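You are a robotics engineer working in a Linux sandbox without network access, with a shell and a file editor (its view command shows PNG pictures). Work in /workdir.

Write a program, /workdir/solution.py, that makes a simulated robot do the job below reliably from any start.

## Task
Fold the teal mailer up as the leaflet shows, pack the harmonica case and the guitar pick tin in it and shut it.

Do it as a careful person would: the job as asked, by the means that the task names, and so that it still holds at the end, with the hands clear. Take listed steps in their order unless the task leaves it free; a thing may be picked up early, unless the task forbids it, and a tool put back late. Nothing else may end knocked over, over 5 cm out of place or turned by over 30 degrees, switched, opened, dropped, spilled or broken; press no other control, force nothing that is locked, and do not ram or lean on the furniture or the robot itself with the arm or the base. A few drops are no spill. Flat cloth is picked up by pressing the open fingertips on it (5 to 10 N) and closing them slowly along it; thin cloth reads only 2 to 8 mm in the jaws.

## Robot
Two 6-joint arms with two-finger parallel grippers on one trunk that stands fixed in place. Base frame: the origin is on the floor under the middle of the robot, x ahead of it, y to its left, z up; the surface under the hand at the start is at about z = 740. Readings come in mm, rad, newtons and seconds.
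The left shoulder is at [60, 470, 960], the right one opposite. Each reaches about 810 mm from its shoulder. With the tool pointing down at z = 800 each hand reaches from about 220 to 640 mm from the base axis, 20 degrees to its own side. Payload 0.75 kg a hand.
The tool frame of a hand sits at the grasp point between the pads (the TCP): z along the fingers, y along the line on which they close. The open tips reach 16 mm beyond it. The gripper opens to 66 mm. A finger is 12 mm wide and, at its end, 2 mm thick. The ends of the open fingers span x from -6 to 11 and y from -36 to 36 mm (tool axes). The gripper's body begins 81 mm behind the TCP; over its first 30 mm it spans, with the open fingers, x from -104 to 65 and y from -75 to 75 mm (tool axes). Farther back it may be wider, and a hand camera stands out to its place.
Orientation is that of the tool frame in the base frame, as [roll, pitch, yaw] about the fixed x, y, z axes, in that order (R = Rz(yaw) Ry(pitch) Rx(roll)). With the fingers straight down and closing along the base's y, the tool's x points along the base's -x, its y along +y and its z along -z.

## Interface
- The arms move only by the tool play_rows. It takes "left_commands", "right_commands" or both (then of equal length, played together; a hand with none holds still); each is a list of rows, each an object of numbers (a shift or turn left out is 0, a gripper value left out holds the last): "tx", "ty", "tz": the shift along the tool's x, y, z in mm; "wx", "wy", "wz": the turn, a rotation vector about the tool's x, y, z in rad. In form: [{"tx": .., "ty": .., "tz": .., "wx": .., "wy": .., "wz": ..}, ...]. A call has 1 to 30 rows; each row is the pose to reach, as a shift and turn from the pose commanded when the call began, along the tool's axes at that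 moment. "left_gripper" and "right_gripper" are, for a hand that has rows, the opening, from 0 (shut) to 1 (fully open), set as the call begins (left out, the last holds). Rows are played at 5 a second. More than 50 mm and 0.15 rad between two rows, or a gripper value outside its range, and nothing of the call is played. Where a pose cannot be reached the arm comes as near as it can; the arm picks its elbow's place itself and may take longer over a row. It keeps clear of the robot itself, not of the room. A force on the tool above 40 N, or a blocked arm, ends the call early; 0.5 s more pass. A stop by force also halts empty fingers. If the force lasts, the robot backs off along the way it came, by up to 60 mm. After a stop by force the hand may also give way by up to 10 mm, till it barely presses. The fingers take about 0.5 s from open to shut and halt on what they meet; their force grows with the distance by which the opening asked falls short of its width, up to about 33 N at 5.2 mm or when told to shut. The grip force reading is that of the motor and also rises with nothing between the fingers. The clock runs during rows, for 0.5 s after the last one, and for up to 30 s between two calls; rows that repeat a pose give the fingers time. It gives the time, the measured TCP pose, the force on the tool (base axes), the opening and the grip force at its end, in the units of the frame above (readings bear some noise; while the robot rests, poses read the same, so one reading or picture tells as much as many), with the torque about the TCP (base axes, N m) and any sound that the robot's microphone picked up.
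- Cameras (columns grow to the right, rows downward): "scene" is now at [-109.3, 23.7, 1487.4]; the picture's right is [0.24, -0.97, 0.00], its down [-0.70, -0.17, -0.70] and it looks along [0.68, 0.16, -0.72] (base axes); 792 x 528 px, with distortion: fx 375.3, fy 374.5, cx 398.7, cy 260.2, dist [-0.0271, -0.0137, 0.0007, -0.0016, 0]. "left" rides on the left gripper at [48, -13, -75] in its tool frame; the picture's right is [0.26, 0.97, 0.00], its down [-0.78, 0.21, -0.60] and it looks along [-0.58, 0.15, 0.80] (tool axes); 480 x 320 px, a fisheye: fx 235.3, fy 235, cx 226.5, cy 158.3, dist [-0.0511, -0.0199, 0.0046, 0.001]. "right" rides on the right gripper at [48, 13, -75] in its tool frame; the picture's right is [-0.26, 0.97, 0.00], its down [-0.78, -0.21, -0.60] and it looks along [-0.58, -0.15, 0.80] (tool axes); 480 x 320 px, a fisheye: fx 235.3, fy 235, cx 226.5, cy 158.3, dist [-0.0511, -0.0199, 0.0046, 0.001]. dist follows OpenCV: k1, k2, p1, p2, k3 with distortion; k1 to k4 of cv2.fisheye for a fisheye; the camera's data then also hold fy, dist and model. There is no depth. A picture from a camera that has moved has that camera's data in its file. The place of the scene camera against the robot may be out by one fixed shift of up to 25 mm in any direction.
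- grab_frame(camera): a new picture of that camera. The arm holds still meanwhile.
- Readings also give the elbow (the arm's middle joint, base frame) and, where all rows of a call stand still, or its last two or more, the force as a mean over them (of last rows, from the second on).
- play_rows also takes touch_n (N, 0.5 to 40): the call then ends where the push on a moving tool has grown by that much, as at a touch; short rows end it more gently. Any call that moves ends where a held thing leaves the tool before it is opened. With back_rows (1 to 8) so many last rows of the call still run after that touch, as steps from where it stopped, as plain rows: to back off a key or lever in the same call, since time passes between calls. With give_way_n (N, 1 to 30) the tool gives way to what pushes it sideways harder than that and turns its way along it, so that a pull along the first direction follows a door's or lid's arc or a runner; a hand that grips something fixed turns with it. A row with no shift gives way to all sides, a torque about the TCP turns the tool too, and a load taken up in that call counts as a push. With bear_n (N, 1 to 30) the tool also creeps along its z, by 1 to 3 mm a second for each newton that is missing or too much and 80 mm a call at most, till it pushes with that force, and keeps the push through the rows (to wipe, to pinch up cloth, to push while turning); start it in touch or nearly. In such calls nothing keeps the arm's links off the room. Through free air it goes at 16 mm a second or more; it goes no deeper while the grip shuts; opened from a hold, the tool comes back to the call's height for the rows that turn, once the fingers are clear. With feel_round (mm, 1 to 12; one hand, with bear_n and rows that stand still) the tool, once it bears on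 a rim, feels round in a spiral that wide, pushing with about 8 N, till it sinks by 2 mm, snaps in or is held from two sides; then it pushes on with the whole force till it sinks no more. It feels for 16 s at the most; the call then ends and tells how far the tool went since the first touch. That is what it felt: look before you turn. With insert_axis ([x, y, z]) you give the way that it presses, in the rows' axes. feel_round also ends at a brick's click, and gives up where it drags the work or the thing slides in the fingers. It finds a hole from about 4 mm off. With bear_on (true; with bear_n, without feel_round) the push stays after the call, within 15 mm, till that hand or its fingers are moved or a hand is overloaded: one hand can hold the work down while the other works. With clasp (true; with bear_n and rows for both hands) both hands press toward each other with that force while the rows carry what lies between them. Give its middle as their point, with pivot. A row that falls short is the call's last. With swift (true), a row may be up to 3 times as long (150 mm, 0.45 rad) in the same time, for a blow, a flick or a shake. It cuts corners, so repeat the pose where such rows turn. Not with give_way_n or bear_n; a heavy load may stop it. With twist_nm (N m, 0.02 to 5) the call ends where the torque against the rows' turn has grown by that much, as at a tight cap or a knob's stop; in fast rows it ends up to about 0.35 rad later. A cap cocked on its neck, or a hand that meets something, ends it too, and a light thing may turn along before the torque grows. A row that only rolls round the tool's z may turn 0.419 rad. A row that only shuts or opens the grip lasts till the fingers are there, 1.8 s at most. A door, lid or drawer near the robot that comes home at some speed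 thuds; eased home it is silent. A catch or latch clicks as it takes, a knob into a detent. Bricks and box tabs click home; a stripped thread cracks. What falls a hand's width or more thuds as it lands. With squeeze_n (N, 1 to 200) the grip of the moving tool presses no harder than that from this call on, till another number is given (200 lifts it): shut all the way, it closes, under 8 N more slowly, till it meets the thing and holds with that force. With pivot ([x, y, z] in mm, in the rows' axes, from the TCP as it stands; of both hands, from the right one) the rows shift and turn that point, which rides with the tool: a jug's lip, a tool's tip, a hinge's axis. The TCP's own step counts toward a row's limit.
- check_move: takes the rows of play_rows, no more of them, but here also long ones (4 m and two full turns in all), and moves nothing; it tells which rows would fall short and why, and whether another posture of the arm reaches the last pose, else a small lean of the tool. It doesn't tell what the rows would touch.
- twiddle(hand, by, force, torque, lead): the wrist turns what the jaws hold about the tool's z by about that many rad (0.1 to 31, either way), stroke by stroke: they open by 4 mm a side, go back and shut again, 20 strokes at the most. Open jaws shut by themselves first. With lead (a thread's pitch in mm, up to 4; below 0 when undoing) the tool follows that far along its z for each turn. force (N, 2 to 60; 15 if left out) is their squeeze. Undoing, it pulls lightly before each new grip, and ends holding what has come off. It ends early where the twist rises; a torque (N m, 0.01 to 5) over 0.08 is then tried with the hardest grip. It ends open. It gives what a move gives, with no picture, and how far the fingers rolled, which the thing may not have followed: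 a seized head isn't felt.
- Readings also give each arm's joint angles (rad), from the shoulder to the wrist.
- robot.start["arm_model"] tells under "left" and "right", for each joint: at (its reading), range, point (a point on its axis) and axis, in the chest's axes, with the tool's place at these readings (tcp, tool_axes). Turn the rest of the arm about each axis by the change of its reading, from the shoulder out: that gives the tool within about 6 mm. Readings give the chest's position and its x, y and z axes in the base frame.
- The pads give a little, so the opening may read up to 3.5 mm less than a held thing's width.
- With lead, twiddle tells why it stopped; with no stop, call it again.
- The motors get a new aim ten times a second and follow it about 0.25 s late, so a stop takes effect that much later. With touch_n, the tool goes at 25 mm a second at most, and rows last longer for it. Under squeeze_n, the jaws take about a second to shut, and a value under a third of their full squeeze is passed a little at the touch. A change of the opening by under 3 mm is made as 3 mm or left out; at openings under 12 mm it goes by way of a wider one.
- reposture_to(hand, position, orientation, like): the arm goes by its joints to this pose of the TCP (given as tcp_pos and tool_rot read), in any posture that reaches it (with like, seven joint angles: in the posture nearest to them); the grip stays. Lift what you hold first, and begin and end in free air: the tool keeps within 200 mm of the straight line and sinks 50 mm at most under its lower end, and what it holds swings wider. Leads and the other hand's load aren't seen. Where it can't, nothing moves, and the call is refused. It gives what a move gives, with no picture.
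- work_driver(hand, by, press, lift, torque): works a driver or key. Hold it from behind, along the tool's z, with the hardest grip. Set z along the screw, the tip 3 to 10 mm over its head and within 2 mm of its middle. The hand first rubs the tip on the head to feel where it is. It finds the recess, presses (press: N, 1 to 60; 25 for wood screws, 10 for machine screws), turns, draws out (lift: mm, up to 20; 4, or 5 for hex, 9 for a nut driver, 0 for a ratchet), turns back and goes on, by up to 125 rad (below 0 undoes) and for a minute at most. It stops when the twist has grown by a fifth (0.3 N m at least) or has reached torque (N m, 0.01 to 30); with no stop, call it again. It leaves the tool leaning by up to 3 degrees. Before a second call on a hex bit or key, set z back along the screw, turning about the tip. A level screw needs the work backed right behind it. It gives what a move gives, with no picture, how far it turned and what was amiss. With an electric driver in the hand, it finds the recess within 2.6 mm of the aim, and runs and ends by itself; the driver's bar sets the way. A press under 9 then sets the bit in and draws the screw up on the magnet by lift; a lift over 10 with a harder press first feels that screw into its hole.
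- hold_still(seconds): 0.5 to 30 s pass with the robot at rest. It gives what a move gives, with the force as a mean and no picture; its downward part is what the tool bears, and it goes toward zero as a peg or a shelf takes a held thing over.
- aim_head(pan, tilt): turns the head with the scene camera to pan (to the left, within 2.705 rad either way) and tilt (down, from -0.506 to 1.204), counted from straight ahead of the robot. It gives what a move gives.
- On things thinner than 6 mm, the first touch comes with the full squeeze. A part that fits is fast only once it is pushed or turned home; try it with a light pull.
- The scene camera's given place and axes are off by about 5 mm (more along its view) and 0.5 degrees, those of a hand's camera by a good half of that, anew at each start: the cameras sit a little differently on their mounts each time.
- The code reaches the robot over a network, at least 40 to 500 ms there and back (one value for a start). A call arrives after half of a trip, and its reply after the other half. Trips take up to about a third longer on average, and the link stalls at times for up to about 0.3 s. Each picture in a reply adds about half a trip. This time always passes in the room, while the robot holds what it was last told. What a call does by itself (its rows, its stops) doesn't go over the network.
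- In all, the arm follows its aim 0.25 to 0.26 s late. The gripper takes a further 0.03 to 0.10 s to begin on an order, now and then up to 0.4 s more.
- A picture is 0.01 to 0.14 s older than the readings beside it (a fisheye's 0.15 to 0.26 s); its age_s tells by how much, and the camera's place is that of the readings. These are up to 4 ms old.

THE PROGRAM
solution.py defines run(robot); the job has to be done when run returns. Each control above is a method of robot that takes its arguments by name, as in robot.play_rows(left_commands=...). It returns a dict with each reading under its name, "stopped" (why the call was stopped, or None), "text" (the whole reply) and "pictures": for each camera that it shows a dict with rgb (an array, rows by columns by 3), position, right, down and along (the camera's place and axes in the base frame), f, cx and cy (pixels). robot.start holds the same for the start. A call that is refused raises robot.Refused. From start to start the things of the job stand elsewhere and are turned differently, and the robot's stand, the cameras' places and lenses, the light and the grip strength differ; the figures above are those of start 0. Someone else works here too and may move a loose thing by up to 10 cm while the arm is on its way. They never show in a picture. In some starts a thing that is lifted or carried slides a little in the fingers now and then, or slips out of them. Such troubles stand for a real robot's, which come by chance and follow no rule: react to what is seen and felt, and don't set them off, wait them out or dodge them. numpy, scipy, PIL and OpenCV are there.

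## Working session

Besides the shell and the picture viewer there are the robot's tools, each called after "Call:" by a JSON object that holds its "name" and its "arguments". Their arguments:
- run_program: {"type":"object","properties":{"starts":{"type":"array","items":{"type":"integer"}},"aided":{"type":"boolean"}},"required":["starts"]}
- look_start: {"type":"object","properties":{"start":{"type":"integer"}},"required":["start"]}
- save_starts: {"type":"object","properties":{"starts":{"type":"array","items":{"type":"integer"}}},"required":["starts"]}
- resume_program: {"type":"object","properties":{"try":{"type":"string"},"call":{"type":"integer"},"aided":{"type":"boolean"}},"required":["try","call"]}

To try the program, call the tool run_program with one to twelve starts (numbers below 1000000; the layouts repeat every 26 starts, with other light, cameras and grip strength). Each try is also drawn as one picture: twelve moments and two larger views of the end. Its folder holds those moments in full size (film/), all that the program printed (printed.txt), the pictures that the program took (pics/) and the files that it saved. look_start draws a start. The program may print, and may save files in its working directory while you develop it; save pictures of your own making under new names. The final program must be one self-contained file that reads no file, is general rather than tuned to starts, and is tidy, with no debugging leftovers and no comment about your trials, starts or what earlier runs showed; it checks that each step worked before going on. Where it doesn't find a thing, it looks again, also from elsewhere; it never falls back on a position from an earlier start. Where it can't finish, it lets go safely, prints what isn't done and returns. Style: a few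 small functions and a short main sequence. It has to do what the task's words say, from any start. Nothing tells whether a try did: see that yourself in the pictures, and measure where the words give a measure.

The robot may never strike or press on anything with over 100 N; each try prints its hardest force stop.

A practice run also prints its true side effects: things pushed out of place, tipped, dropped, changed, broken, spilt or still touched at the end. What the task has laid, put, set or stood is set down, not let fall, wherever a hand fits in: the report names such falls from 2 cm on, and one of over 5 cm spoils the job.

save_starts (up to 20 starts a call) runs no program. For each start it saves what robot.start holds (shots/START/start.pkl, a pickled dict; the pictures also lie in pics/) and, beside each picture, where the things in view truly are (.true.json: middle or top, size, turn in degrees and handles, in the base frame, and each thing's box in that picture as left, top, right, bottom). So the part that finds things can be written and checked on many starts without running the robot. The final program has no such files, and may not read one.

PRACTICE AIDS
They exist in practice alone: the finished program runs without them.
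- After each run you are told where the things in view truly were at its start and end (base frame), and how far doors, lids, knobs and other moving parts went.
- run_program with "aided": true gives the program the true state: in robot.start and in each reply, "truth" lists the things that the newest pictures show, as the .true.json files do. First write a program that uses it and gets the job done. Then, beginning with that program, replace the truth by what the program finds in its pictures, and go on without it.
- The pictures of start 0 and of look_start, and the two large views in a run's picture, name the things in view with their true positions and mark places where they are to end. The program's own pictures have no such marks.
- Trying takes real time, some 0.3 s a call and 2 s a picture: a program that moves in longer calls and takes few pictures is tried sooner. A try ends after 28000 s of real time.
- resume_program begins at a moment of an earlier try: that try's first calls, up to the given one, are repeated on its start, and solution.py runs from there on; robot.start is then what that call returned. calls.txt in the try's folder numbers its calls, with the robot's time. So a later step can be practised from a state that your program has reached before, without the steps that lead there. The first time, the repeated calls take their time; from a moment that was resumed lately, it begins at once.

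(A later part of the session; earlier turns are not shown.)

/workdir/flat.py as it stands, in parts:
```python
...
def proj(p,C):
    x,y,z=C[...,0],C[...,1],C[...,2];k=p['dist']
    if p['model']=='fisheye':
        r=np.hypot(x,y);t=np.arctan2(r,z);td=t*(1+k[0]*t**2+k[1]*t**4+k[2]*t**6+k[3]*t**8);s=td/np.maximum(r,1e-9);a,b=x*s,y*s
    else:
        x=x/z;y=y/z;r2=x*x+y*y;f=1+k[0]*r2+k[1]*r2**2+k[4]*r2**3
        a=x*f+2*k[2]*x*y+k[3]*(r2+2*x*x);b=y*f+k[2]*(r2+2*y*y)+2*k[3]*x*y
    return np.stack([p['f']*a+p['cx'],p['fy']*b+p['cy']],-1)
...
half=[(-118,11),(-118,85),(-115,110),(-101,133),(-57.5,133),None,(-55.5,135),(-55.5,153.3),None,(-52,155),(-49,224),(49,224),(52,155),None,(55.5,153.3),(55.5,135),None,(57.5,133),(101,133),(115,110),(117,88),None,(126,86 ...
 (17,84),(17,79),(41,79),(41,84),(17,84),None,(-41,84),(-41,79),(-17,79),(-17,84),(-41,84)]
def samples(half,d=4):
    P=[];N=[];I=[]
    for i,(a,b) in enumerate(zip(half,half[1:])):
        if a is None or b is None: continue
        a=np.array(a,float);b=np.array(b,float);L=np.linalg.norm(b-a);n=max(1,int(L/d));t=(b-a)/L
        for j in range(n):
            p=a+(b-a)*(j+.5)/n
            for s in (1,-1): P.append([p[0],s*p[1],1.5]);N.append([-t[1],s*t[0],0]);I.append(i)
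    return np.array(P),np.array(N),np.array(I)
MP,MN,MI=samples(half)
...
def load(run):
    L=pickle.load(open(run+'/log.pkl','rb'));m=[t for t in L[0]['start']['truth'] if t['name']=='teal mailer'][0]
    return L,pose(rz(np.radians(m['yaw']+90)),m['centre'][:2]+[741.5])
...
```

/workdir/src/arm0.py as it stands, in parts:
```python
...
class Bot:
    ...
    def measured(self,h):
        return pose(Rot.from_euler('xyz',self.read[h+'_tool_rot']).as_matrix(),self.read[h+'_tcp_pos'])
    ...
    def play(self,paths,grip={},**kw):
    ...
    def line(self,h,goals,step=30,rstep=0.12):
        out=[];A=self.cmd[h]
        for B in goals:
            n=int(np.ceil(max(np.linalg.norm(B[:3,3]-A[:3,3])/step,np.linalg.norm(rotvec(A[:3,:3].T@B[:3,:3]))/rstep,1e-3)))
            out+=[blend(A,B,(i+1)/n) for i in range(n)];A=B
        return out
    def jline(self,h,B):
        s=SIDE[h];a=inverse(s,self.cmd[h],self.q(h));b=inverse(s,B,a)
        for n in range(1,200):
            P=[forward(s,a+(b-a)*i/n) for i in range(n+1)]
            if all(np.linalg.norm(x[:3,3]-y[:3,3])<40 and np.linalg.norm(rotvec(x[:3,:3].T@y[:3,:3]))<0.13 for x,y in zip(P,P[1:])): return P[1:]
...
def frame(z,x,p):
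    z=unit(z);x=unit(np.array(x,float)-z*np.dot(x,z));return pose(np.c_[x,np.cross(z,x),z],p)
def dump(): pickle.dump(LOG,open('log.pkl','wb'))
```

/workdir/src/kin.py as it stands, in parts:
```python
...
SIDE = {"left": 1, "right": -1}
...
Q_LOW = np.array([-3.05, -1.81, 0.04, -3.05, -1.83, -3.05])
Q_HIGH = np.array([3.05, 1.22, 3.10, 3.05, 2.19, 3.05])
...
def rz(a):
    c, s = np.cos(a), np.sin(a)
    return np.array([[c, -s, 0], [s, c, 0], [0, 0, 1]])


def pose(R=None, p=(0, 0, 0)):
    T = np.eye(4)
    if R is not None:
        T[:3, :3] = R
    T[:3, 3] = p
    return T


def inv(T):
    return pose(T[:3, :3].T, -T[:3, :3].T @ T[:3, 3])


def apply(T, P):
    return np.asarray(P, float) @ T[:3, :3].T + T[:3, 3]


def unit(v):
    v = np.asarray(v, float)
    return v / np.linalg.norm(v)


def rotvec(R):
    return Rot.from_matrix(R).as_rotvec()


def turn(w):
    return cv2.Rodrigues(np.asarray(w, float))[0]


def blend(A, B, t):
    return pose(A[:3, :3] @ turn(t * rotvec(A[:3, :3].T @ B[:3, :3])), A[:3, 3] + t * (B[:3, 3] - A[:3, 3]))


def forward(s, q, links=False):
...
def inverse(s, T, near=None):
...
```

View /workdir/v/a.png

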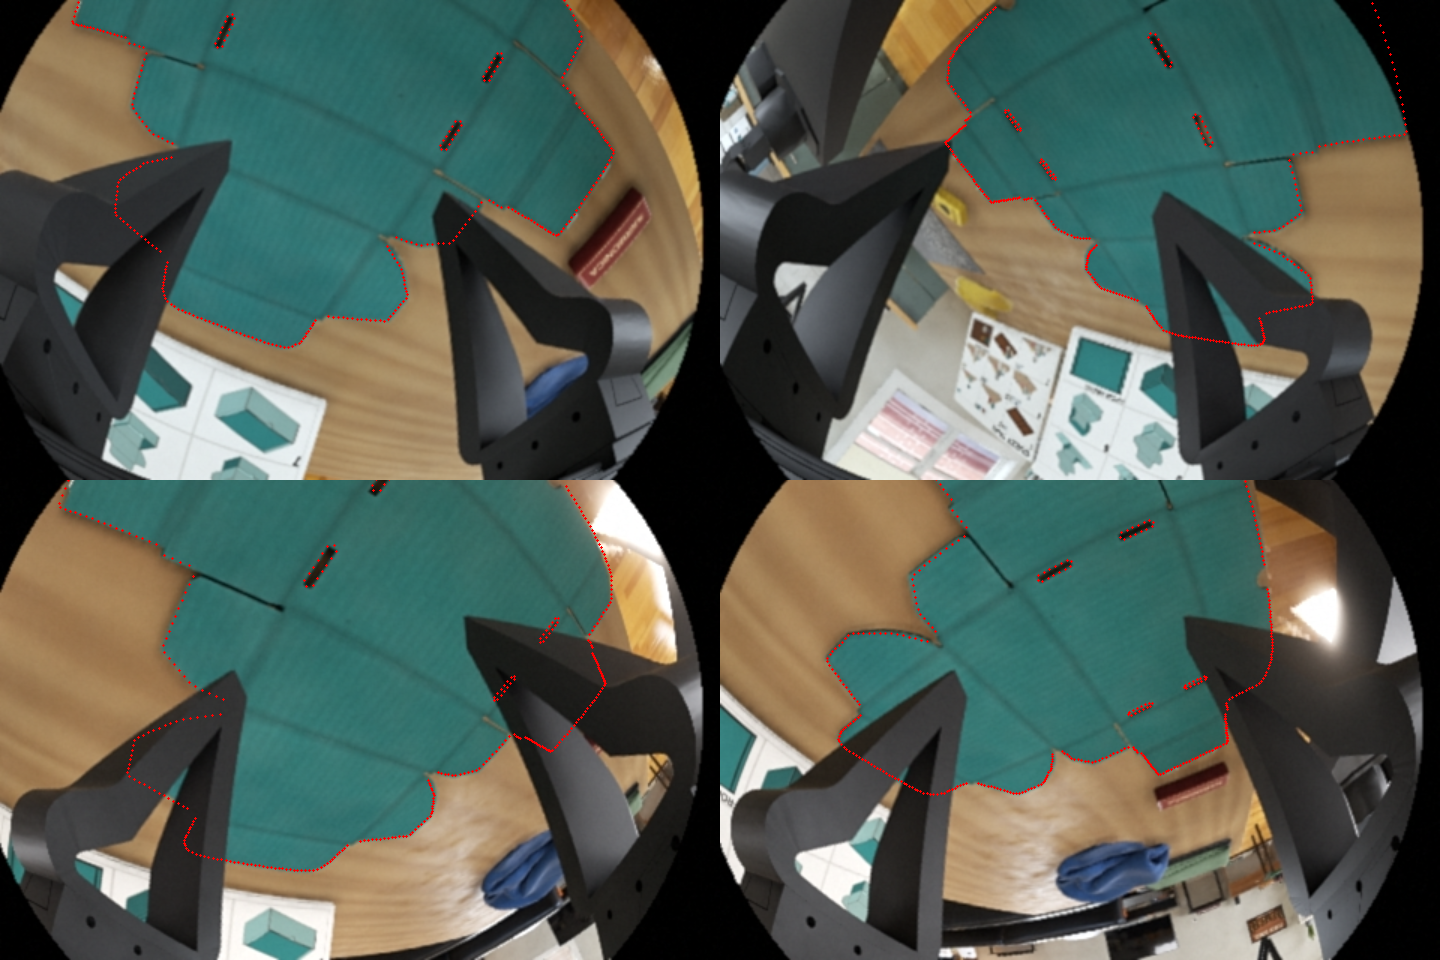

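```bash
cd /workdir; cat > an2.py <<'E'
from flat import *
runs=['runs/004_start0','runs/004_start5']
# refine outline: mean normal residual in mm per edge
import collections
acc=collections.defaultdict(list)
for run in runs:
    for f in pickle.load(open(run+'/fits.pkl','rb')):
        g=f['good'];p=f['p'];q=proj(p,apply(f['T'],MP[g]));o=((proj(p,apply(f['T'],MP[g]+MN[g]))-q)*f['nn']).sum(1)
        cam=inv(f['T'])[:3,3];facing=((cam-MP[g])*MN[g]).sum(1)>0
        for k,r,oo,fa in zip(np.where(g)[0]//2,f['r'],o,facing):
            if abs(oo)>0.6: acc[k].append((-r/oo,fa))
for i in np.unique(MI):
    ks=[k for k in np.where(MI==i)[0][::2]//2 if len(acc[k])>3]
    if ks:
        A=np.vstack([acc[k] for k in ks])
        print(half[i],half[i+1],np.array([np.median([a for a,_ in acc[k]]) for k in ks[::max(1,len(ks)//5)]]),'facing %.1f away %.1f'%(np.median(A[A[:,1]>0,0]) if (A[:,1]>0).any() else np.nan,np.median(A[A[:,1]==0,0]) if (A[:,1]==0).any() else np.nan))
def jac(s,q):
    T=forward(s,q);J=np.zeros((6,6))
    for i in range(6):
        d=np.zeros(6);d[i]=1e-5;U=forward(s,q+d);J[:3,i]=(U[:3,3]-T[:3,3])/1e-5;J[3:,i]=rotvec(U[:3,:3]@T[:3,:3].T)/1e-5
    return J
np.set_printoptions(precision=1)
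for run in runs:
    F=pickle.load(open(run+'/fits.pkl','rb'))
    for h,s in SIDE.items():
        D=[]
        for f in F:
            if f['h']!=h: continue
            q0=inverse(s,f['M'],f['q']);q1=inverse(s,f['Mt'],f['q']);D.append(np.r_[(q1-q0)*1000,q0*57.3])
        D=np.array(D);print(run,h,'mean',D[:,:6].mean(0),'sd',D[:,:6].std(0))
E
python3 an2.py 2>/dev/null
```

```text
(-118, 11) (-118, 85) [-0.1  0.2  0.1  0.1  0.1  0.1] facing nan away 0.1
(-118, 85) (-115, 110) [-1.2 -1.4 -1.1 -0.8 -0.6 -0.4] facing nan away -1.0
(-115, 110) (-101, 133) [-0.2 -0.1  0.2  0.3  0.4  0.4] facing nan away 0.2
(-101, 133) (-57.5, 133) [0.6 0.9 1.  1.1 1.1] facing 1.0 away 0.9
(-55.5, 135) (-55.5, 153.3) [-0.2 -0.3 -0.2 -0.5] facing -0.3 away -0.3
(-52, 155) (-49, 224) [-0.8 -0.6 -0.5 -0.4 -0.4 -0.4] facing -0.6 away -0.5
(-49, 224) (49, 224) [-0.6  0.8 -0.3 -0.4  0.1  0.9] facing nan away -0.1
(49, 224) (52, 155) [-0.8 -0.4 -0.3 -0.2 -0.2 -0.3] facing -0.6 away -0.2
(55.5, 153.3) (55.5, 135) [0.1 0.3 0.3 0.4] facing 0.2 away 0.3
(57.5, 133) (101, 133) [-0.8  1.2  1.2  1.3  1.3] facing 1.4 away 1.0
(101, 133) (115, 110) [1.1 1.  0.9 0.7 0.6 0.6] facing 0.3 away 0.8
(115, 110) (117, 88) [0.5 0.5 0.5 0.4 0.3] facing 0.8 away 0.4
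(126, 86) (140, 109) [1.3 2.  2.4 2.3 2.  1.3] facing 2.0 away 1.8
(140, 109) (165, 132) [ 1.1  1.2  1.1  0.9  0.7  0.3 -0.3 -0.8] facing 0.7 away 0.7
(165, 132) (200, 132) [-0.4  0.3  0.3  0.3  0.4  0.3  0.4 -0. ] facing 0.3 away 0.2
(200, 132) (218, 79) [-0.7 -0.6 -0.4 -0.3 -0.2 -0.2 -0.2] facing nan away -0.4
(225, 72.5) (264, 72.5) [-0.2 -0.4 -0.4 -0.4 -0.3 -0.4 -0.5 -0.5 -0.6] facing -0.4 away -0.4
(264, 72.5) (277, 67) [-0.5 -0.2 -0.9] facing -0.3 away -0.7
(17, 84) (17, 79) [0.8] facing 0.8 away 0.8
(17, 79) (41, 79) [ 0.2 -0.  -0.  -0.1 -0.   0.2] facing 0.0 away -0.0
(41, 79) (41, 84) [0.5] facing 0.3 away 0.6
(41, 84) (17, 84) [ 0.2 -0.  -0.  -0.  -0.   0.1] facing 0.0 away -0.0
(-41, 84) (-41, 79) [1.4] facing 1.3 away 1.4
(-41, 79) (-17, 79) [-0.2 -0.1 -0.1 -0.2 -0.1  0. ] facing -0.1 away -0.1
(-17, 79) (-17, 84) [-0.3] facing -0.2 away -0.3
(-17, 84) (-41, 84) [ 0.2  0.  -0.   0.1  0.2  0.2] facing 0.2 away 0.0
runs/004_start0 left mean [ -4.7 -11.4   2.9   8.8  -6.3   1.9] sd [ 7.7 13.2 26.1 10.3 22.4 12.3]
runs/004_start0 right mean [  1.7  11.9 -18.4 -19.8  -3.7  11.6] sd [ 7.6 13.7 27.8 12.7 20.  19. ]
```

```bash
cd /workdir; python3 - <<'E'
import re
s=open('flat.py').read()
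a=s.index('half=[');b=s.index('def samples')
s=s[:a]+'''half=[(-118,11),(-118,85),None,(-116,88),(-115,110),(-101,134),(-57.5,134),None,(-55.5,136),(-55.5,153.3),None,(-51.3,155),(-48.6,224),None,(-48.6,224),(-42,224),None,(-16,224),(16,224),None,(42,224),(48.6,224),None,(48.6,224),(51.3,155),None,(55.5,153.3),(55.5,136),None,(57.5,134),(101.5,134),(115.3,110),(116.5,88),None,(124.5,86),(131,99),(141,112),(166,132.2),(199.5,132.2),(217.7,79),None,(225,72.1),(264,72.1),(276.5,66.5),(282,55),(282,0),None,
 (16.6,84),(16.6,79),(41.7,79),(41.7,84),(16.6,84),None,(-41.7,84),(-41.7,79),(-16.6,79),(-16.6,84),(-41.7,84)]
'''+s[b:]
open('flat.py','w').write(s)
E
python3 flat.py runs/004_start5 runs/004_start0 >/dev/null
cat > an3.py <<'E'
from flat import *
runs=sys.argv[1:]
def jac(s,q):
    T=forward(s,q);J=np.zeros((6,6))
    for i in range(6):
        d=np.zeros(6);d[i]=1e-5;U=forward(s,q+d);J[:3,i]=(U[:3,3]-T[:3,3])/1e-5;J[3:,i]=rotvec(U[:3,:3]@T[:3,:3].T)/1e-5
    return J
def pot(s,q):
    T,sh,el,wr=forward(s,q,True);return 9.81e-3*(0.8*(sh[2]+.7*(el[2]-sh[2]))+0.8*(el[2]+wr[2])/2+0.9*apply(T,[-15,0,-110])[2])
def grav(s,q): return -np.array([(pot(s,q+1e-4*np.eye(6)[i])-pot(s,q))/1e-4 for i in range(6)])
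for run in runs:
    L,B=load(run);F0=pickle.load(open(run+'/fits.pkl','rb'))
    for h,s in SIDE.items():
        F=[f for f in F0 if f['h']==h and np.median(np.abs(f['r']))<0.6 and f['good'].sum()>100]
        for f in F:
            f['q0']=inverse(s,f['M'],f['q']);f['g']=grav(s,f['q0']);f['mount']=inv(f['M'])@f['C'];f['e']=inverse(s,f['cmd'],f['q'])-f['q0']
        for f,g in zip(F,[F[0]]+F): f['dir']=np.tanh((f['q0']-g['q0'])/.02)
        def model(x,f):
            q=f['q0']+x[:6]*.01+x[15:21]*f['g']*.003+x[21:27]*f['dir']*.003+np.sin(f['q0'])*x[27:33]*.01+np.cos(f['q0'])*x[33:39]*.01
            return pose(rz(x[14]*.005),[x[12],x[13],0])@pose(turn([x[39]*.003,x[40]*.003,0]),[0,0,x[41]])@forward(s,q)@f['mount']@pose(turn(x[6:9]*.003),x[9:12]*2)
        for name,act in [('offs+mount',list(range(15))),('+grav',list(range(21))),('+dir',list(range(27))),('+sin',list(range(42)))]:
            def full(y): x=np.zeros(42);x[act]=y;return x
            def res(y):
                x=full(y);return np.r_[np.concatenate([((proj(f['p'],apply(inv(model(x,f))@B,MP[f['good']]))-f['tgt'])*f['nn']).sum(1)[::3] for f in F]),y*.3]
            o=least_squares(res,np.zeros(len(act)),loss='soft_l1',max_nfev=20);x=full(o.x)
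            E=np.array([apply(model(x,f)@inv(f['mount']),[0,0,16])-apply(f['Mt'],[0,0,16]) for f in F])
            print(run[-7:],h,name,'px %.2f (free %.2f)'%(np.median(np.abs(o.fun)),np.median(np.abs(np.concatenate([f['r'] for f in F])))),'tip rms',np.sqrt((E**2).mean(0)))
            if name!='+sin':print('     q',x[:6]*10,'mount',x[6:9]*3,x[9:12]*2,'box',x[12:15],'g',x[15:21]*3,'dir',x[21:27]*3)
E
python3 an3.py runs/004_start0 runs/004_start5
```

```text
_start0 left offs+mount px 0.38 (free 0.22) tip rms [1.1 1.2 0.6]
     q [  1.6  -7.4   7.7   4.5 -10.1   8.7] mount [-6.1 -0.8 -2.2] [ 1.4  1.5 -4. ] box [ 0.2  0.6 -0.4] g [0. 0. 0. 0. 0. 0.] dir [0. 0. 0. 0. 0. 0.]
_start0 left +grav px 0.37 (free 0.22) tip rms [1.  1.2 0.6]
     q [  1.4 -11.6  12.7   4.5 -10.3   9.5] mount [-5.7 -0.8 -1.7] [ 1.4  1.5 -4.1] box [ 0.3  0.7 -0.6] g [-0.   0.4 -1.2 -1.4 -0.5 -4.3] dir [0. 0. 0. 0. 0. 0.]
_start0 left +dir px 0.35 (free 0.22) tip rms [1.  1.2 0.6]
     q [  1.6 -11.   13.3   4.6 -10.3   9.9] mount [-5.7 -0.9 -1.7] [ 1.4  1.6 -4.2] box [ 0.3  0.9 -0.6] g [-0.   0.4 -1.5 -1.8 -0.5 -5.8] dir [-0.1 -0.3 -0.3  0.4  0.1 -0.1]
_start0 left +sin px 0.31 (free 0.22) tip rms [0.7 1.1 0.6]
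_start0 right offs+mount px 0.33 (free 0.21) tip rms [1.  1.1 0.7]
     q [  2.7  -6.    9.3 -21.3   0.4  13.5] mount [-6.3 -0.3  2. ] [-4.   0.5  3. ] box [-0.1  2.1  0.5] g [0. 0. 0. 0. 0. 0.] dir [0. 0. 0. 0. 0. 0.]
_start0 right +grav px 0.30 (free 0.21) tip rms [1.  1.  0.6]
     q [  1.9 -14.4  16.1 -21.7   0.3  13.1] mount [-6.5 -0.7  2.1] [-4.1  0.4  2.8] box [-0.1  2.9  0.6] g [-0.   0.8 -1.1 -0.4 -2.5 -7.7] dir [0. 0. 0. 0. 0. 0.]
_start0 right +dir px 0.29 (free 0.21) tip rms [0.9 1.  0.6]
     q [  1.6 -17.   17.5 -21.3   0.3  13.4] mount [-6.7 -0.6  2. ] [-4.   0.3  2.9] box [-0.   2.8  0.7] g [ 0.   1.  -1.2  0.5 -2.7 -6.4] dir [ 0.2 -0.2 -0.1 -0.3 -0.3  0.3]
_start0 right +sin px 0.28 (free 0.21) tip rms [0.7 0.9 0.6]
_start5 left offs+mount px 0.34 (free 0.22) tip rms [0.8 1.3 0.7]
     q [  1.6   3.4   0.6 -43.7  16.6  44.4] mount [-4.8  2.5 -2.3] [ 1.3  0.5 -1.4] box [-0.2 -3.6 -0.5] g [0. 0. 0. 0. 0. 0.] dir [0. 0. 0. 0. 0. 0.]
_start5 left +grav px 0.35 (free 0.22) tip rms [0.8 1.2 0.6]
     q [  1.   -1.7   1.2 -44.4  16.3  45.3] mount [-4.8  2.3 -2.1] [ 1.3  0.5 -1.7] box [-0.1 -4.1 -0.6] g [  0.    0.5   0.4  -1.3  -0.  -11.8] dir [0. 0. 0. 0. 0. 0.]
_start5 left +dir px 0.34 (free 0.22) tip rms [0.8 1.2 0.6]
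     q [  1.   -4.    1.4 -44.5  16.2  45.9] mount [-4.9  2.3 -2. ] [ 1.3  0.3 -1.5] box [-0.1 -4.1 -0.7] g [-0.   0.6  0.6 -0.8  0.4 -9.4] dir [ 0.2  0.1  0.2 -0.1  0.1 -0.2]
_start5 left +sin px 0.31 (free 0.22) tip rms [0.9 1.2 0.6]
_start5 right offs+mount px 0.31 (free 0.21) tip rms [0.8 1.  0.6]
     q [-13.8  -6.8   8.5   4.6  18.6  32.4] mount [ 2.4 -4.2  0.8] [2.7 0.9 3. ] box [ 1.6 -1.8  3.1] g [0. 0. 0. 0. 0. 0.] dir [0. 0. 0. 0. 0. 0.]
_start5 right +grav px 0.29 (free 0.21) tip rms [0.8 0.9 0.6]
     q [-15.2 -15.   20.9   4.   18.5  32.4] mount [ 2.2 -3.6  0.4] [2.6 0.9 2.8] box [ 1.5 -0.7  3.2] g [-0.   0.8 -2.5 -0.  -2.7 -1.4] dir [0. 0. 0. 0. 0. 0.]
_start5 right +dir px 0.29 (free 0.21) tip rms [0.7 1.  0.6]
     q [-15.5 -16.4  19.1   3.9  19.   31.9] mount [ 2.  -3.7  0.5] [2.6 0.9 2.7] box [ 1.5 -0.5  3.1] g [ 0.   0.9 -2.1  0.1 -3.6  0.5] dir [ 0.2  0.   0.2  0.  -0.3 -0.1]
_start5 right +sin px 0.27 (free 0.21) tip rms [0.7 1.  0.5]
```

```bash
cd /workdir
cat > exp/e2.py <<'E'
np.set_printoptions(suppress=True,linewidth=200,precision=1)
def run(robot):
    b=Bot(robot)
    def qm(h): return inverse(SIDE[h],b.measured(h),b.q(h))
    for P in ([340,100,860],[450,180,800],[350,300,980]):
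        G={h:frame([0.1,-0.3*s,-1],[-1,0,0],np.array(P)*[1,s,1]+[0,s*30,0]) for h,s in SIDE.items()}
        b.play({h:b.jline(h,G[h]) for h in SIDE})
        q0={h:inverse(SIDE[h],G[h]) for h in SIDE};at=0;sg=np.array([1,1,-1,1,1,1])
        print(P,q0['left']*57.3)
        for to,n in [(-.06,3),(0,6),(0,5),(.005,1),(.01,1),(0,1),(-.01,1),(-.02,1),(-.03,1),(-.04,1),(-.05,1),(-.08,6),(0,1)]:
            b.play({h:[forward(SIDE[h],q0[h]+sg*(at+(to-at)*(i+1)/n)) for i in range(n)] for h in SIDE});at=to
            print('%4d'%(to*1000),n,*[((qm(h)-q0[h])*sg*1000-to*1000).round().astype(int) for h in SIDE])
    G={h:frame([0,0,-1],[-1,0,0],[330,130*s,800]) for h,s in SIDE.items()}
    b.play({h:b.jline(h,G[h]) for h in SIDE},{h:0 for h in SIDE})
    for z in (770,760,755,750,745,740,730,720,730,740,750,760,770,780):
        b.play({h:b.line(h,[pose(G[h][:3,:3],np.r_[G[h][:2,3],z])],10)+[pose(G[h][:3,:3],np.r_[G[h][:2,3],z])]*2 for h in SIDE})
        h='left';print(z,b.measured(h)[:3,3],b.read[h+'_mean force'],((qm(h)-inverse(1,b.cmd[h]))*1000).round(),b.read['right_tcp_pos'][2],b.read['right_mean force'][2])
    dump();print('\n'*1500)
E
./mk src/kin.py src/arm0.py exp/e2.py
```

```text
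(no output)
```

Call:
{"name": "run_program", "arguments": {"starts": [0]}}

```text
start 0: the program crashed; ended at 35 s after 28 calls; force stops 0; side effects: none; picture: runs/005_start0/film.png
truly, at the start (base frame, mm): teal mailer middle [358.0, 16.0, 741.0], turned -89.0 degrees; harmonica case middle [367.0, 301.0, 751.0], turned -97.0 degrees; teal mailer inside top [362.0, 16.0, 743.0], turned -89.0 degrees; guitar pick tin middle [395.0, -320.0, 749.0], turned -50.0 degrees; teal mailer right inner wall middle [362.0, -176.0, 741.0], turned to 0.0 degrees (shut 90.0, open 0.0); teal mailer right wall top middle [361.0, -141.0, 741.0], turned to 0.0 degrees (shut 90.0, open 0.0); teal mailer left wall top middle [355.0, 173.0, 741.0], turned to 0.0 degrees (shut 90.0, open 0.0); teal mailer left outer wall middle [356.0, 137.0, 741.0], turned to -0.0 degrees (shut 90.0, open 0.0); teal mailer left front ear middle [271.0, 123.0, 741.0], turned to -0.0 degrees (shut 90.0, open 0.0); teal mailer left inner wall middle [354.0, 208.0, 741.0], turned to 0.0 degrees (shut 90.0, open 0.0); teal mailer right outer wall middle [361.0, -105.0, 741.0], turned to -0.0 degrees (shut 90.0, open 0.0); teal mailer right back ear middle [445.0, -91.0, 741.0], turned to 0.0 degrees (shut 90.0, open 0.0); teal mailer left back ear middle [441.0, 127.0, 741.0], turned to 0.0 degrees (shut 90.0, open 0.0); teal mailer right front ear middle [275.0, -94.0, 741.0], turned to -0.0 degrees (shut 90.0, open 0.0); teal mailer front wall middle [272.0, 14.0, 741.0], turned to 0.0 degrees (shut 90.0, open 0.0); teal mailer back wall middle [445.0, 18.0, 741.0], turned to -0.0 degrees (shut 90.0, open 0.0)
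truly, at the end (base frame, mm): teal mailer middle [358.0, 16.0, 741.0], turned -89.0 degrees; harmonica case middle [367.0, 301.0, 751.0], turned -97.0 degrees; teal mailer inside top [362.0, 16.0, 743.0], turned -89.0 degrees; guitar pick tin middle [395.0, -320.0, 749.0], turned -50.0 degrees; teal mailer left inner wall middle [354.0, 208.0, 741.0], turned to 0.0 degrees (shut 90.0, open 0.0); teal mailer right inner wall middle [362.0, -176.0, 741.0], turned to 0.0 degrees (shut 90.0, open 0.0); teal mailer left back ear middle [441.0, 127.0, 741.0], turned to 0.0 degrees (shut 90.0, open 0.0); teal mailer left wall top middle [355.0, 173.0, 741.0], turned to 0.0 degrees (shut 90.0, open 0.0); teal mailer left lid wing middle [528.0, 120.0, 741.0], turned to 0.0 degrees (shut 90.0, open 0.0); teal mailer right wall top middle [361.0, -141.0, 741.0], turned to 0.0 degrees (shut 90.0, open 0.0); teal mailer left outer wall middle [356.0, 137.0, 741.0], turned to -0.0 degrees (shut 90.0, open 0.0); teal mailer right back ear middle [445.0, -91.0, 741.0], turned to 0.0 degrees (shut 90.0, open 0.0); teal mailer right outer wall middle [361.0, -105.0, 741.0], turned to -0.0 degrees (shut 90.0, open 0.0); teal mailer right lid wing middle [532.0, -82.0, 741.0], turned to 0.0 degrees (shut 90.0, open 0.0); teal mailer left front ear middle [271.0, 123.0, 741.0], turned to -0.0 degrees (shut 90.0, open 0.0); teal mailer back wall middle [445.0, 18.0, 741.0], turned to -0.0 degrees (shut 90.0, open 0.0)
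truly, parts that move: teal mailer right inner wall turns from 90 (shut) to 0 (open) degrees: 0 at the start, 0 to 0 on the way, 0 at the end; teal mailer right wall top turns from 90 (shut) to 0 (open) degrees: 0 at the start, 0 to 0 on the way, 0 at the end; teal mailer left wall top turns from 90 (shut) to 0 (open) degrees: 0 at the start, 0 to 0 on the way, 0 at the end; teal mailer left outer wall turns from 90 (shut) to 0 (open) degrees: -0 at the start, -0 to -0 on the way, -0 at the end; teal mailer left front ear turns from 90 (shut) to 0 (open) degrees: -0 at the start, -0 to -0 on the way, -0 at the end; teal mailer left inner wall turns from 90 (shut) to 0 (open) degrees: 0 at the start, 0 to 0 on the way, 0 at the end; teal mailer right outer wall turns from 90 (shut) to 0 (open) degrees: -0 at the start, -0 to -0 on the way, -0 at the end; teal mailer right back ear turns from 90 (shut) to 0 (open) degrees: 0 at the start, 0 to 0 on the way, 0 at the end
[340, 100, 860] [ 47.3  16.8 109.9  11.7  37.8  39.9]
 -60 3 [ 3 14  3  4  5  7] [ 6 14  6  0  5  9]
   0 6 [  3 -11 -10  -6  -4   8] [ 1 -9 -5 -4  0  1]
   0 5 [  3 -10  -9  -4  -3   7] [ 1 -8 -4 -6  1  6]
   5 1 [ -1 -10 -11   1  -6  -1] [ 0 -9 -8 -5 -4  0]
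  10 1 [ 1 -8 -6 -6 -3  7] [ 0 -8 -5 -9 -1  6]
   0 1 [3 2 3 0 4 8] [ 4  2  5 -1  3 10]
 -10 1 [ -1  12   3  11   0 -10] [ 3 12  6  2  1  3]
 -20 1 [ 1 17 -1  3 -5 -1] [ 1 18 11  7  9 -6]
 -30 1 [ 2 18  7  3  4  7] [ 1 17 10  2 11  3]
 -40 1 [ 2 15 -1  7 -4 -8] [ 1 17 10  1  8  1]
 -50 1 [ 7 17  2 -4 -1  6] [ 5 15 10 -6 10 11]
 -80 6 [ 5 18 10 -3  8  6] [ 0 15  7  4  5 -2]
   0 1 [  0 -12  -8 -10  -2   1] [  3  -9 -11 -13  -7   8]
[450, 180, 800] [ 28.7  29.5 102.5  20.1  36.6  14.4]
 -60 3 [ 2 20  6 13  9  3] [ 6 15  5 11  6 -1]
   0 6 [ 1 -7 -8  9 -4  0] [ 2 -7 -7  5 -3 -6]
   0 5 [ 1 -6 -8  8 -4  0] [ 2 -6 -4  5  0 -4]
   5 1 [ 2 -6 -6  5 -2  4] [ 0 -6 -4  1 -1 -5]
  10 1 [ 0 -5 -4 10  1 -4] [  2 -10  -7  -3  -4   8]
   0 1 [ 2  5  6 10 12 -2] [6 2 2 4 4 1]
 -10 1 [ 3 14 10 12  5 -1] [ 4 13 10  9 10  2]
 -20 1 [ 4 24 14  7 10  6] [ 1 17  5 11  7 -4]
 -30 1 [  0  23   8  19   8 -15] [ 4 19  7  6  5  5]
 -40 1 [ 2 25 11 14 10 -3] [ 5 21  7  9  7 -1]
 -50 1 [ 4 23  8  7  6  2] [ 0 21  9 10  9 -2]
 -80 6 [ 3 20  5 15  6 -1] [ 3 21  8 15  7 -5]
Traceback (most recent call last):
  File "solution.py", line 150, in run
    b.play({h:[forward(SIDE[h],q0[h]+sg*(at+(to-at)*(i+1)/n)) for i in range(n)] for h in SIDE});at=to
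    ~~~~~~^^^^^^^^^^^^^^^^^^^^^^^^^^^^^^^^^^^^^^^^^^^^^^^^^^^^^^^^^^^^^^^^^^^^^^^^^^^^^^^^^^^^^^
  File "solution.py", line 114, in play
    r=self.robot.play_rows(**a); self.read=r
Refused: row 1 steps farther than a row can; nothing moved
```

```bash
cd /workdir; grep -v '^$' $(ls -d runs/* | tail -1)/printed.txt
```

```text
[340, 100, 860] [ 47.3  16.8 109.9  11.7  37.8  39.9]
 -60 3 [ 3 14  3  4  5  7] [ 6 14  6  0  5  9]
   0 6 [  3 -11 -10  -6  -4   8] [ 1 -9 -5 -4  0  1]
   0 5 [  3 -10  -9  -4  -3   7] [ 1 -8 -4 -6  1  6]
   5 1 [ -1 -10 -11   1  -6  -1] [ 0 -9 -8 -5 -4  0]
  10 1 [ 1 -8 -6 -6 -3  7] [ 0 -8 -5 -9 -1  6]
   0 1 [3 2 3 0 4 8] [ 4  2  5 -1  3 10]
 -10 1 [ -1  12   3  11   0 -10] [ 3 12  6  2  1  3]
 -20 1 [ 1 17 -1  3 -5 -1] [ 1 18 11  7  9 -6]
 -30 1 [ 2 18  7  3  4  7] [ 1 17 10  2 11  3]
 -40 1 [ 2 15 -1  7 -4 -8] [ 1 17 10  1  8  1]
 -50 1 [ 7 17  2 -4 -1  6] [ 5 15 10 -6 10 11]
 -80 6 [ 5 18 10 -3  8  6] [ 0 15  7  4  5 -2]
   0 1 [  0 -12  -8 -10  -2   1] [  3  -9 -11 -13  -7   8]
[450, 180, 800] [ 28.7  29.5 102.5  20.1  36.6  14.4]
 -60 3 [ 2 20  6 13  9  3] [ 6 15  5 11  6 -1]
   0 6 [ 1 -7 -8  9 -4  0] [ 2 -7 -7  5 -3 -6]
   0 5 [ 1 -6 -8  8 -4  0] [ 2 -6 -4  5  0 -4]
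   5 1 [ 2 -6 -6  5 -2  4] [ 0 -6 -4  1 -1 -5]
  10 1 [ 0 -5 -4 10  1 -4] [  2 -10  -7  -3  -4   8]
   0 1 [ 2  5  6 10 12 -2] [6 2 2 4 4 1]
 -10 1 [ 3 14 10 12  5 -1] [ 4 13 10  9 10  2]
 -20 1 [ 4 24 14  7 10  6] [ 1 17  5 11  7 -4]
 -30 1 [  0  23   8  19   8 -15] [ 4 19  7  6  5  5]
 -40 1 [ 2 25 11 14 10 -3] [ 5 21  7  9  7 -1]
 -50 1 [ 4 23  8  7  6  2] [ 0 21  9 10  9 -2]
 -80 6 [ 3 20  5 15  6 -1] [ 3 21  8 15  7 -5]
Traceback (most recent call last):
  File "solution.py", line 150, in run
    b.play({h:[forward(SIDE[h],q0[h]+sg*(at+(to-at)*(i+1)/n)) for i in range(n)] for h in SIDE});at=to
    ~~~~~~^^^^^^^^^^^^^^^^^^^^^^^^^^^^^^^^^^^^^^^^^^^^^^^^^^^^^^^^^^^^^^^^^^^^^^^^^^^^^^^^^^^^^^
  File "solution.py", line 114, in play
    r=self.robot.play_rows(**a); self.read=r
Refused: row 1 steps farther than a row can; nothing moved
```

```bash
cd /workdir
cat > src/arm1.py <<'E'
import pickle, json
np.set_printoptions(suppress=True,linewidth=200,precision=1)
LOG=[]
BAND=np.array([1.5,13.5,7.5,4,4.5,0])*1e-3
TIP=np.array([3.,0,16])
def sag(s,q):
    T,sh,el,wr=forward(s,q,True);r=np.hypot(*(wr-sh)[:2]);r2=np.hypot(*(T[:3,3]-sh)[:2])
    return np.array([1.5,4+np.clip((r+r2)/2-450,-60,200)*0.1,0,0,1,0])*1e-3
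class Bot:
    def __init__(self, robot, off):
        self.robot=robot; self.read=robot.start; self.off=off; self.truth=robot.start.get('truth')
        self.cmd={h:self.measured(h) for h in SIDE}
        self.want={h:self.true(h) for h in SIDE}; self.bias={h:np.zeros(6) for h in SIDE}
    def measured(self,h):
        return pose(Rot.from_euler('xyz',self.read[h+'_tool_rot']).as_matrix(),self.read[h+'_tcp_pos'])
    def q(self,h):
        q=np.delete(np.array(self.read[h+'_joint angles'],float),2);f=inverse(SIDE[h],self.measured(h),q)
        return q if f is None or np.abs(f-q).max()>.02 else f
    def true(self,h): return forward(SIDE[h],self.q(h)+self.off[h])
    def comp(self,h,path):
        s=SIDE[h];prev=inverse(s,self.want[h],self.q(h));out=[]
        for T in path:
            q=inverse(s,T,prev)
            assert q is not None and (q>Q_LOW).all() and (q<Q_HIGH).all(),(h,T[:3,3],q)
            self.bias[h]=np.clip(self.bias[h]+(q-prev)*4,-BAND,BAND);prev=q
            out.append(forward(s,q-self.off[h]+self.bias[h]-sag(s,q)))
        self.want[h]=path[-1]
        return out
    def play(self,paths,grip={},**kw):
        n=max(len(p) for p in paths.values())
        paths={h:self.comp(h,list(p)+[p[-1]]*(n-len(p))) for h,p in paths.items()}
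        for i in range(0,n,30):
            a=dict(kw)
            for h,p in paths.items():
                rows=[]
                for T in p[i:i+30]:
                    D=inv(self.cmd[h])@T
                    rows.append(dict(zip(('tx','ty','tz','wx','wy','wz'),map(float,np.r_[D[:3,3],rotvec(D[:3,:3])]))))
                a[h+'_commands']=rows
                if h in grip: a[h+'_gripper']=float(grip[h])
            r=self.robot.play_rows(**a); self.read=r; self.truth=r.get('truth')
            for h,p in paths.items(): self.cmd[h]=p[i:i+30][-1]
            ex=[l for l in r['text'].split('\n') if not l.startswith(('left_','right_','chest','head','time_s','left joints','right joints'))]
            if r['stopped'] or ex: print('  !!',r['time_s'],r['stopped'],ex)
        return r
    def line(self,h,goals,step=25,rstep=0.1):
        out=[];A=self.want[h]
        for B in goals:
            n=int(np.ceil(max(np.linalg.norm(B[:3,3]-A[:3,3])/step,np.linalg.norm(rotvec(A[:3,:3].T@B[:3,:3]))/rstep,1e-3)))
            out+=[blend(A,B,(i+1)/n) for i in range(n)];A=B
        return out
    def jline(self,h,B):
        s=SIDE[h];a=inverse(s,self.want[h],self.q(h));b=inverse(s,B,a)
        assert b is not None,B
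        for n in range(1,200):
            P=[forward(s,a+(b-a)*i/n) for i in range(n+1)]
            if all(np.linalg.norm(x[:3,3]-y[:3,3])<30 and np.linalg.norm(rotvec(x[:3,:3].T@y[:3,:3]))<0.11 for x,y in zip(P,P[1:])): return P[1:]
    def go(self,h,*goals,grip=None,step=25,**kw):
        return self.play({h:self.line(h,goals,step)},{} if grip is None else {h:grip},**kw)
    def jgo(self,h,goal,grip=None):
        return self.play({h:self.jline(h,goal)},{} if grip is None else {h:grip})
    def pic(self,c):
        r=self.robot.grab_frame(camera=c);self.truth=r.get('truth')
        LOG.append(dict(pic=c,data=r['pictures'][c],truth=self.truth,true={h:self.true(h) for h in SIDE},read={k:v for k,v in self.read.items() if k not in('pictures','truth')}))
        return r['pictures'][c]
    def box(self):
        m=[t for t in self.truth if t['name']=='teal mailer']
        if m: self.B=pose(rz(np.radians(m[0]['yaw']+90)),m[0]['centre'][:2]+[740]);self.m=m[0]
        return self.B
    def show(self,tag,h=None,pt=TIP,only=None):
        B=self.box();m=self.m
        a={''.join(w[0] for w in t['name'].split()[2:]):t['now'] for t in self.truth if 'now' in t}
        s=''
        if h: s='tip %s err %s F %s w %.1f'%(apply(inv(B)@self.true(h),pt),B[:3,:3].T@(apply(self.true(h),pt)-apply(self.want[h],pt)),B[:3,:3].T@np.array(self.read[h+'_contact_force']),self.read[h+'_width'])
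        print(tag,s,'| %d %d %d y%d t%d'%(*m['centre'],m['yaw']+90,m['tilt']),' '.join('%s %.0f'%(k,v) for k,v in sorted(a.items()) if abs(v)>0.7 and (only is None or k in only)))
def hand(z,y,p,pt=TIP):
    z=unit(z);y=unit(np.array(y,float)-z*np.dot(y,z));R=np.c_[np.cross(y,z),y,z];return pose(R,np.array(p,float)-R@pt)
def up(T,d): return pose(T[:3,:3],T[:3,3]+[0,0,d])
def dump(): pickle.dump(LOG,open('log.pkl','wb'));print('\n'*3000)
OFF0={'left':np.array([1.6,-7.4,7.7,4.5,-10.1,8.7])*1e-3,'right':np.array([2.7,-6,9.3,-21.3,.4,13.5])*1e-3}
def sind(a): return np.sin(np.radians(a))
def cosd(a): return np.cos(np.radians(a))
E
cat > exp/e3.py <<'E'
def run(robot):
  try:
    b=Bot(robot,OFF0);B=b.box()
    H=lambda z:B@hand([0.1,0.6,-1],[0,1,0],[0,-10,z])
    A=np.array([3,34,16.])
    def F(v,z,th): return B@hand([0,-sind(th),-cosd(th)],[0,1,0],[0,v,z],A)
    b.play({'right':b.jline('right',H(40)),'left':b.jline('left',F(240,40,45))},{'right':0,'left':1})
    b.show('r','right');b.show('l','left',A)
    for z in (10,3,-2,-10,-20):
        b.go('right',H(z),step=8);b.show('hold %d'%z,'right')
    for z in (10,3,0,-3):
        b.go('left',F(240,z,45),step=8);b.show('down %d'%z,'left',A)
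    b.pic('left')
    for v in (228,224,220,216,212,206):
        b.go('left',F(v,-3,45),step=4);b.show('in %d'%v,'left',A)
    b.pic('left')
    for z in (2,6,12,20,30):
        b.go('left',F(206,z,45),step=4);b.show('up %d'%z,'left',A)
    b.pic('left');b.pic('scene')
  finally: dump()
E
./mk src/kin.py src/arm1.py exp/e3.py
cat > last <<'E'
#!/usr/bin/env python3
import glob,sys
from PIL import Image
r=sorted(glob.glob('/workdir/runs/*'))[-1]
print(r);print('\n'.join(l for l in open(r+'/printed.txt').read().split('\n') if l))
f=sorted(x for x in glob.glob(r+'/pics/*.png') if '/000_' not in x)[-int(sys.argv[1]) if len(sys.argv)>1 else -9:]
W=Image.new('RGB',(1440,320*((len(f)+2)//3) or 1))
for i,x in enumerate(f):
    im=Image.open(x)
    if 'scene' in x: im=im.crop((290,190,620,410)).resize((480,320),Image.LANCZOS)
    W.paste(im,(i%3*480,i//3*320))
W.save('/workdir/v/a.png')
E
chmod +x last
```

```text
(no output)
```

Call:
{"name": "run_program", "arguments": {"starts": [0], "aided": true}}

```text
start 0: the program ran to its end; ended at 29 s after 25 calls; force stops 0; side effects: parcel is still touched; picture: runs/006_start0/film.png
truly, at the start (base frame, mm): teal mailer middle [358.0, 16.0, 741.0], turned -89.0 degrees; harmonica case middle [367.0, 301.0, 751.0], turned -97.0 degrees; teal mailer inside top [362.0, 16.0, 743.0], turned -89.0 degrees; guitar pick tin middle [395.0, -320.0, 749.0], turned -50.0 degrees; teal mailer right inner wall middle [362.0, -176.0, 741.0], turned to 0.0 degrees (shut 90.0, open 0.0); teal mailer right wall top middle [361.0, -141.0, 741.0], turned to 0.0 degrees (shut 90.0, open 0.0); teal mailer left wall top middle [355.0, 173.0, 741.0], turned to 0.0 degrees (shut 90.0, open 0.0); teal mailer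 left outer wall middle [356.0, 137.0, 741.0], turned to -0.0 degrees (shut 90.0, open 0.0); teal mailer left front ear middle [271.0, 123.0, 741.0], turned to -0.0 degrees (shut 90.0, open 0.0); teal mailer left inner wall middle [354.0, 208.0, 741.0], turned to 0.0 degrees (shut 90.0, open 0.0); teal mailer right outer wall middle [361.0, -105.0, 741.0], turned to -0.0 degrees (shut 90.0, open 0.0); teal mailer right back ear middle [445.0, -91.0, 741.0], turned to 0.0 degrees (shut 90.0, open 0.0); teal mailer left back ear middle [441.0, 127.0, 741.0], turned to 0.0 degrees (shut 90.0, open 0.0); teal mailer right front ear middle [275.0, -94.0, 741.0], turned to -0.0 degrees (shut 90.0, open 0.0); teal mailer front wall middle [272.0, 14.0, 741.0], turned to 0.0 degrees (shut 90.0, open 0.0); teal mailer back wall middle [445.0, 18.0, 741.0], turned to -0.0 degrees (shut 90.0, open 0.0)
truly, at the end (base frame, mm): teal mailer middle [364.0, 25.0, 741.0], turned -89.0 degrees; harmonica case middle [374.0, 293.0, 751.0], turned -97.0 degrees; teal mailer inside top [368.0, 25.0, 743.0], turned -89.0 degrees; guitar pick tin middle [395.0, -320.0, 749.0], turned -50.0 degrees; teal mailer left inner wall middle [361.0, 217.0, 741.0], turned to 0.0 degrees (shut 90.0, open 0.0); teal mailer left wall top middle [361.0, 182.0, 742.0], turned to -0.0 degrees (shut 90.0, open 0.0); teal mailer back wall middle [450.0, 27.0, 741.0], turned to -0.0 degrees (shut 90.0, open 0.0); teal mailer left outer wall middle [362.0, 146.0, 742.0], turned to 0.0 degrees (shut 90.0, open 0.0); teal mailer front wall middle [278.0, 24.0, 742.0], turned to 0.0 degrees (shut 90.0, open 0.0); teal mailer right outer wall middle [366.0, -96.0, 742.0], turned to 0.0 degrees (shut 90.0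, open 0.0); teal mailer left front ear middle [277.0, 133.0, 742.0], turned to 0.0 degrees (shut 90.0, open 0.0); teal mailer right back ear middle [451.0, -82.0, 742.0], turned to 0.0 degrees (shut 90.0, open 0.0); teal mailer right front ear middle [280.0, -85.0, 742.0], turned to 0.0 degrees (shut 90.0, open 0.0); teal mailer left back ear middle [447.0, 135.0, 742.0], turned to 0.0 degrees (shut 90.0, open 0.0); teal mailer right wall top middle [366.0, -132.0, 742.0], turned to -0.0 degrees (shut 90.0, open 0.0); teal mailer lid middle [535.0, 28.0, 741.0], turned to 0.0 degrees (shut 90.0, open 0.0)
truly, parts that move: teal mailer right inner wall turns from 90 (shut) to 0 (open) degrees: 0 at the start, 0 to 0 on the way, 0 at the end; teal mailer right wall top turns from 90 (shut) to 0 (open) degrees: 0 at the start, 0 to 0 on the way, -0 at the end; teal mailer left wall top turns from 90 (shut) to 0 (open) degrees: 0 at the start, 0 to 0 on the way, -0 at the end; teal mailer left outer wall turns from 90 (shut) to 0 (open) degrees: -0 at the start, -0 to -0 on the way, 0 at the end; teal mailer left front ear turns from 90 (shut) to 0 (open) degrees: -0 at the start, -0 to -0 on the way, 0 at the end; teal mailer left inner wall turns from 90 (shut) to 0 (open) degrees: 0 at the start, 0 to 0 on the way, 0 at the end; teal mailer right outer wall turns from 90 (shut) to 0 (open) degrees: -0 at the start, -0 to -0 on the way, 0 at the end; teal mailer right back ear turns from 90 (shut) to 0 (open) degrees: 0 at the start, 0 to 0 on the way, 0 at the end
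```

```bash
cd /workdir; ./last
```

```text
/workdir/runs/006_start0
r tip [  2.5 -11.8  41.3] err [ 2.5 -1.8  1.3] F [ 1.  -0.3  1.4] w 0.0 | 358 16 741 y1 t0 
l tip [ -1.9 239.3  40. ] err [-1.9 -0.7 -0. ] F [0.1 0.3 2.3] w 65.9 | 358 16 741 y1 t0 
hold 10 tip [ 2.2 -9.9 12.7] err [2.2 0.1 2.7] F [-2.4 -2.2  1.8] w 0.0 | 358 16 741 y1 t0 
hold 3 tip [ 1.8 -9.4  5.1] err [1.8 0.6 2.1] F [-2.1 -3.1  1.6] w 0.0 | 358 16 741 y1 t0 
hold -2 tip [ 1.7 -8.5  4.2] err [2.7 2.4 6.2] F [-2.  -4.9  5.4] w 0.0 | 359 17 741 y1 t0 
hold -10 tip [ 1.8 -8.2  3.7] err [ 4.8  5.8 13.7] F [-5.1 -6.2 14.6] w 0.0 | 361 20 741 y1 t0 
hold -20 tip [ 2.5 -9.   3.7] err [ 7.7  9.9 23.7] F [-6.1 -9.3 20.3] w 0.0 | 363 25 741 y1 t0 
down 10 tip [ -4.6 228.4  12.3] err [ 0.6 -2.7  2.3] F [-5.3  1.1 12.7] w 64.7 | 363 25 741 y1 t0 
down 3 tip [ -3.  221.7  10.4] err [ 2.2 -9.4  7.4] F [-6.6  1.7 22.1] w 64.0 | 363 25 741 y1 t0 
down 0 tip [ -2.3 221.8  10.2] err [ 2.9 -9.3 10.2] F [-8.8  3.4 26.6] w 63.6 | 363 25 741 y1 t0 
down -3 tip [ -0.7 221.3  10.1] err [ 4.5 -9.8 13.1] F [-10.4   3.5  33.2] w 63.2 | 363 25 741 y1 t0 
in 228 tip [  3.5 215.5   8.7] err [ 9.6 -3.6 11.7] F [-7.1  5.4 27.6] w 63.6 | 364 25 741 y1 t0 
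in 224 tip [  4.9 212.    8. ] err [11.1 -3.1 11. ] F [-7.   4.7 25.8] w 63.6 | 364 25 741 y1 t0 
in 220 tip [  5.5 209.1   7.3] err [11.7 -2.  10.3] F [-6.4  5.7 24.5] w 64.0 | 364 25 741 y1 t0 
in 216 tip [  5.6 204.2   6.2] err [11.8 -2.9  9.2] F [-3.2  4.5 22.5] w 64.0 | 364 25 741 y1 t0 
in 212 tip [  4.9 199.    4.7] err [11.  -4.1  7.7] F [ 0.   1.1 17.6] w 64.4 | 364 25 741 y1 t0 
in 206 tip [  3.9 195.2   3.7] err [10.  -1.9  6.7] F [-2.9  4.5 19.5] w 64.4 | 364 25 741 y1 t0 
up 2 tip [ -1.6 194.4   4.3] err [ 4.6 -2.7  2.3] F [ 4.3 -1.3  0.3] w 65.5 | 364 25 741 y1 t0 
up 6 tip [ -6.6 196.6   4.5] err [-0.5 -0.5 -1.5] F [ 3.  -0.5 -3.1] w 65.9 | 364 25 741 y1 t0 
up 12 tip [ -7.6 195.3  10.8] err [-1.4 -1.8 -1.2] F [ 2.4 -0.8 -3.4] w 65.9 | 364 25 741 y1 t0 
up 20 tip [ -7.9 195.4  18.6] err [-1.8 -1.7 -1.4] F [ 3.  -1.6 -3.7] w 65.9 | 364 25 741 y1 t0 
up 30 tip [ -8.  195.6  28.6] err [-1.8 -1.5 -1.4] F [ 2.6 -1.1 -3.2] w 65.9 | 364 25 741 y1 t0 
```

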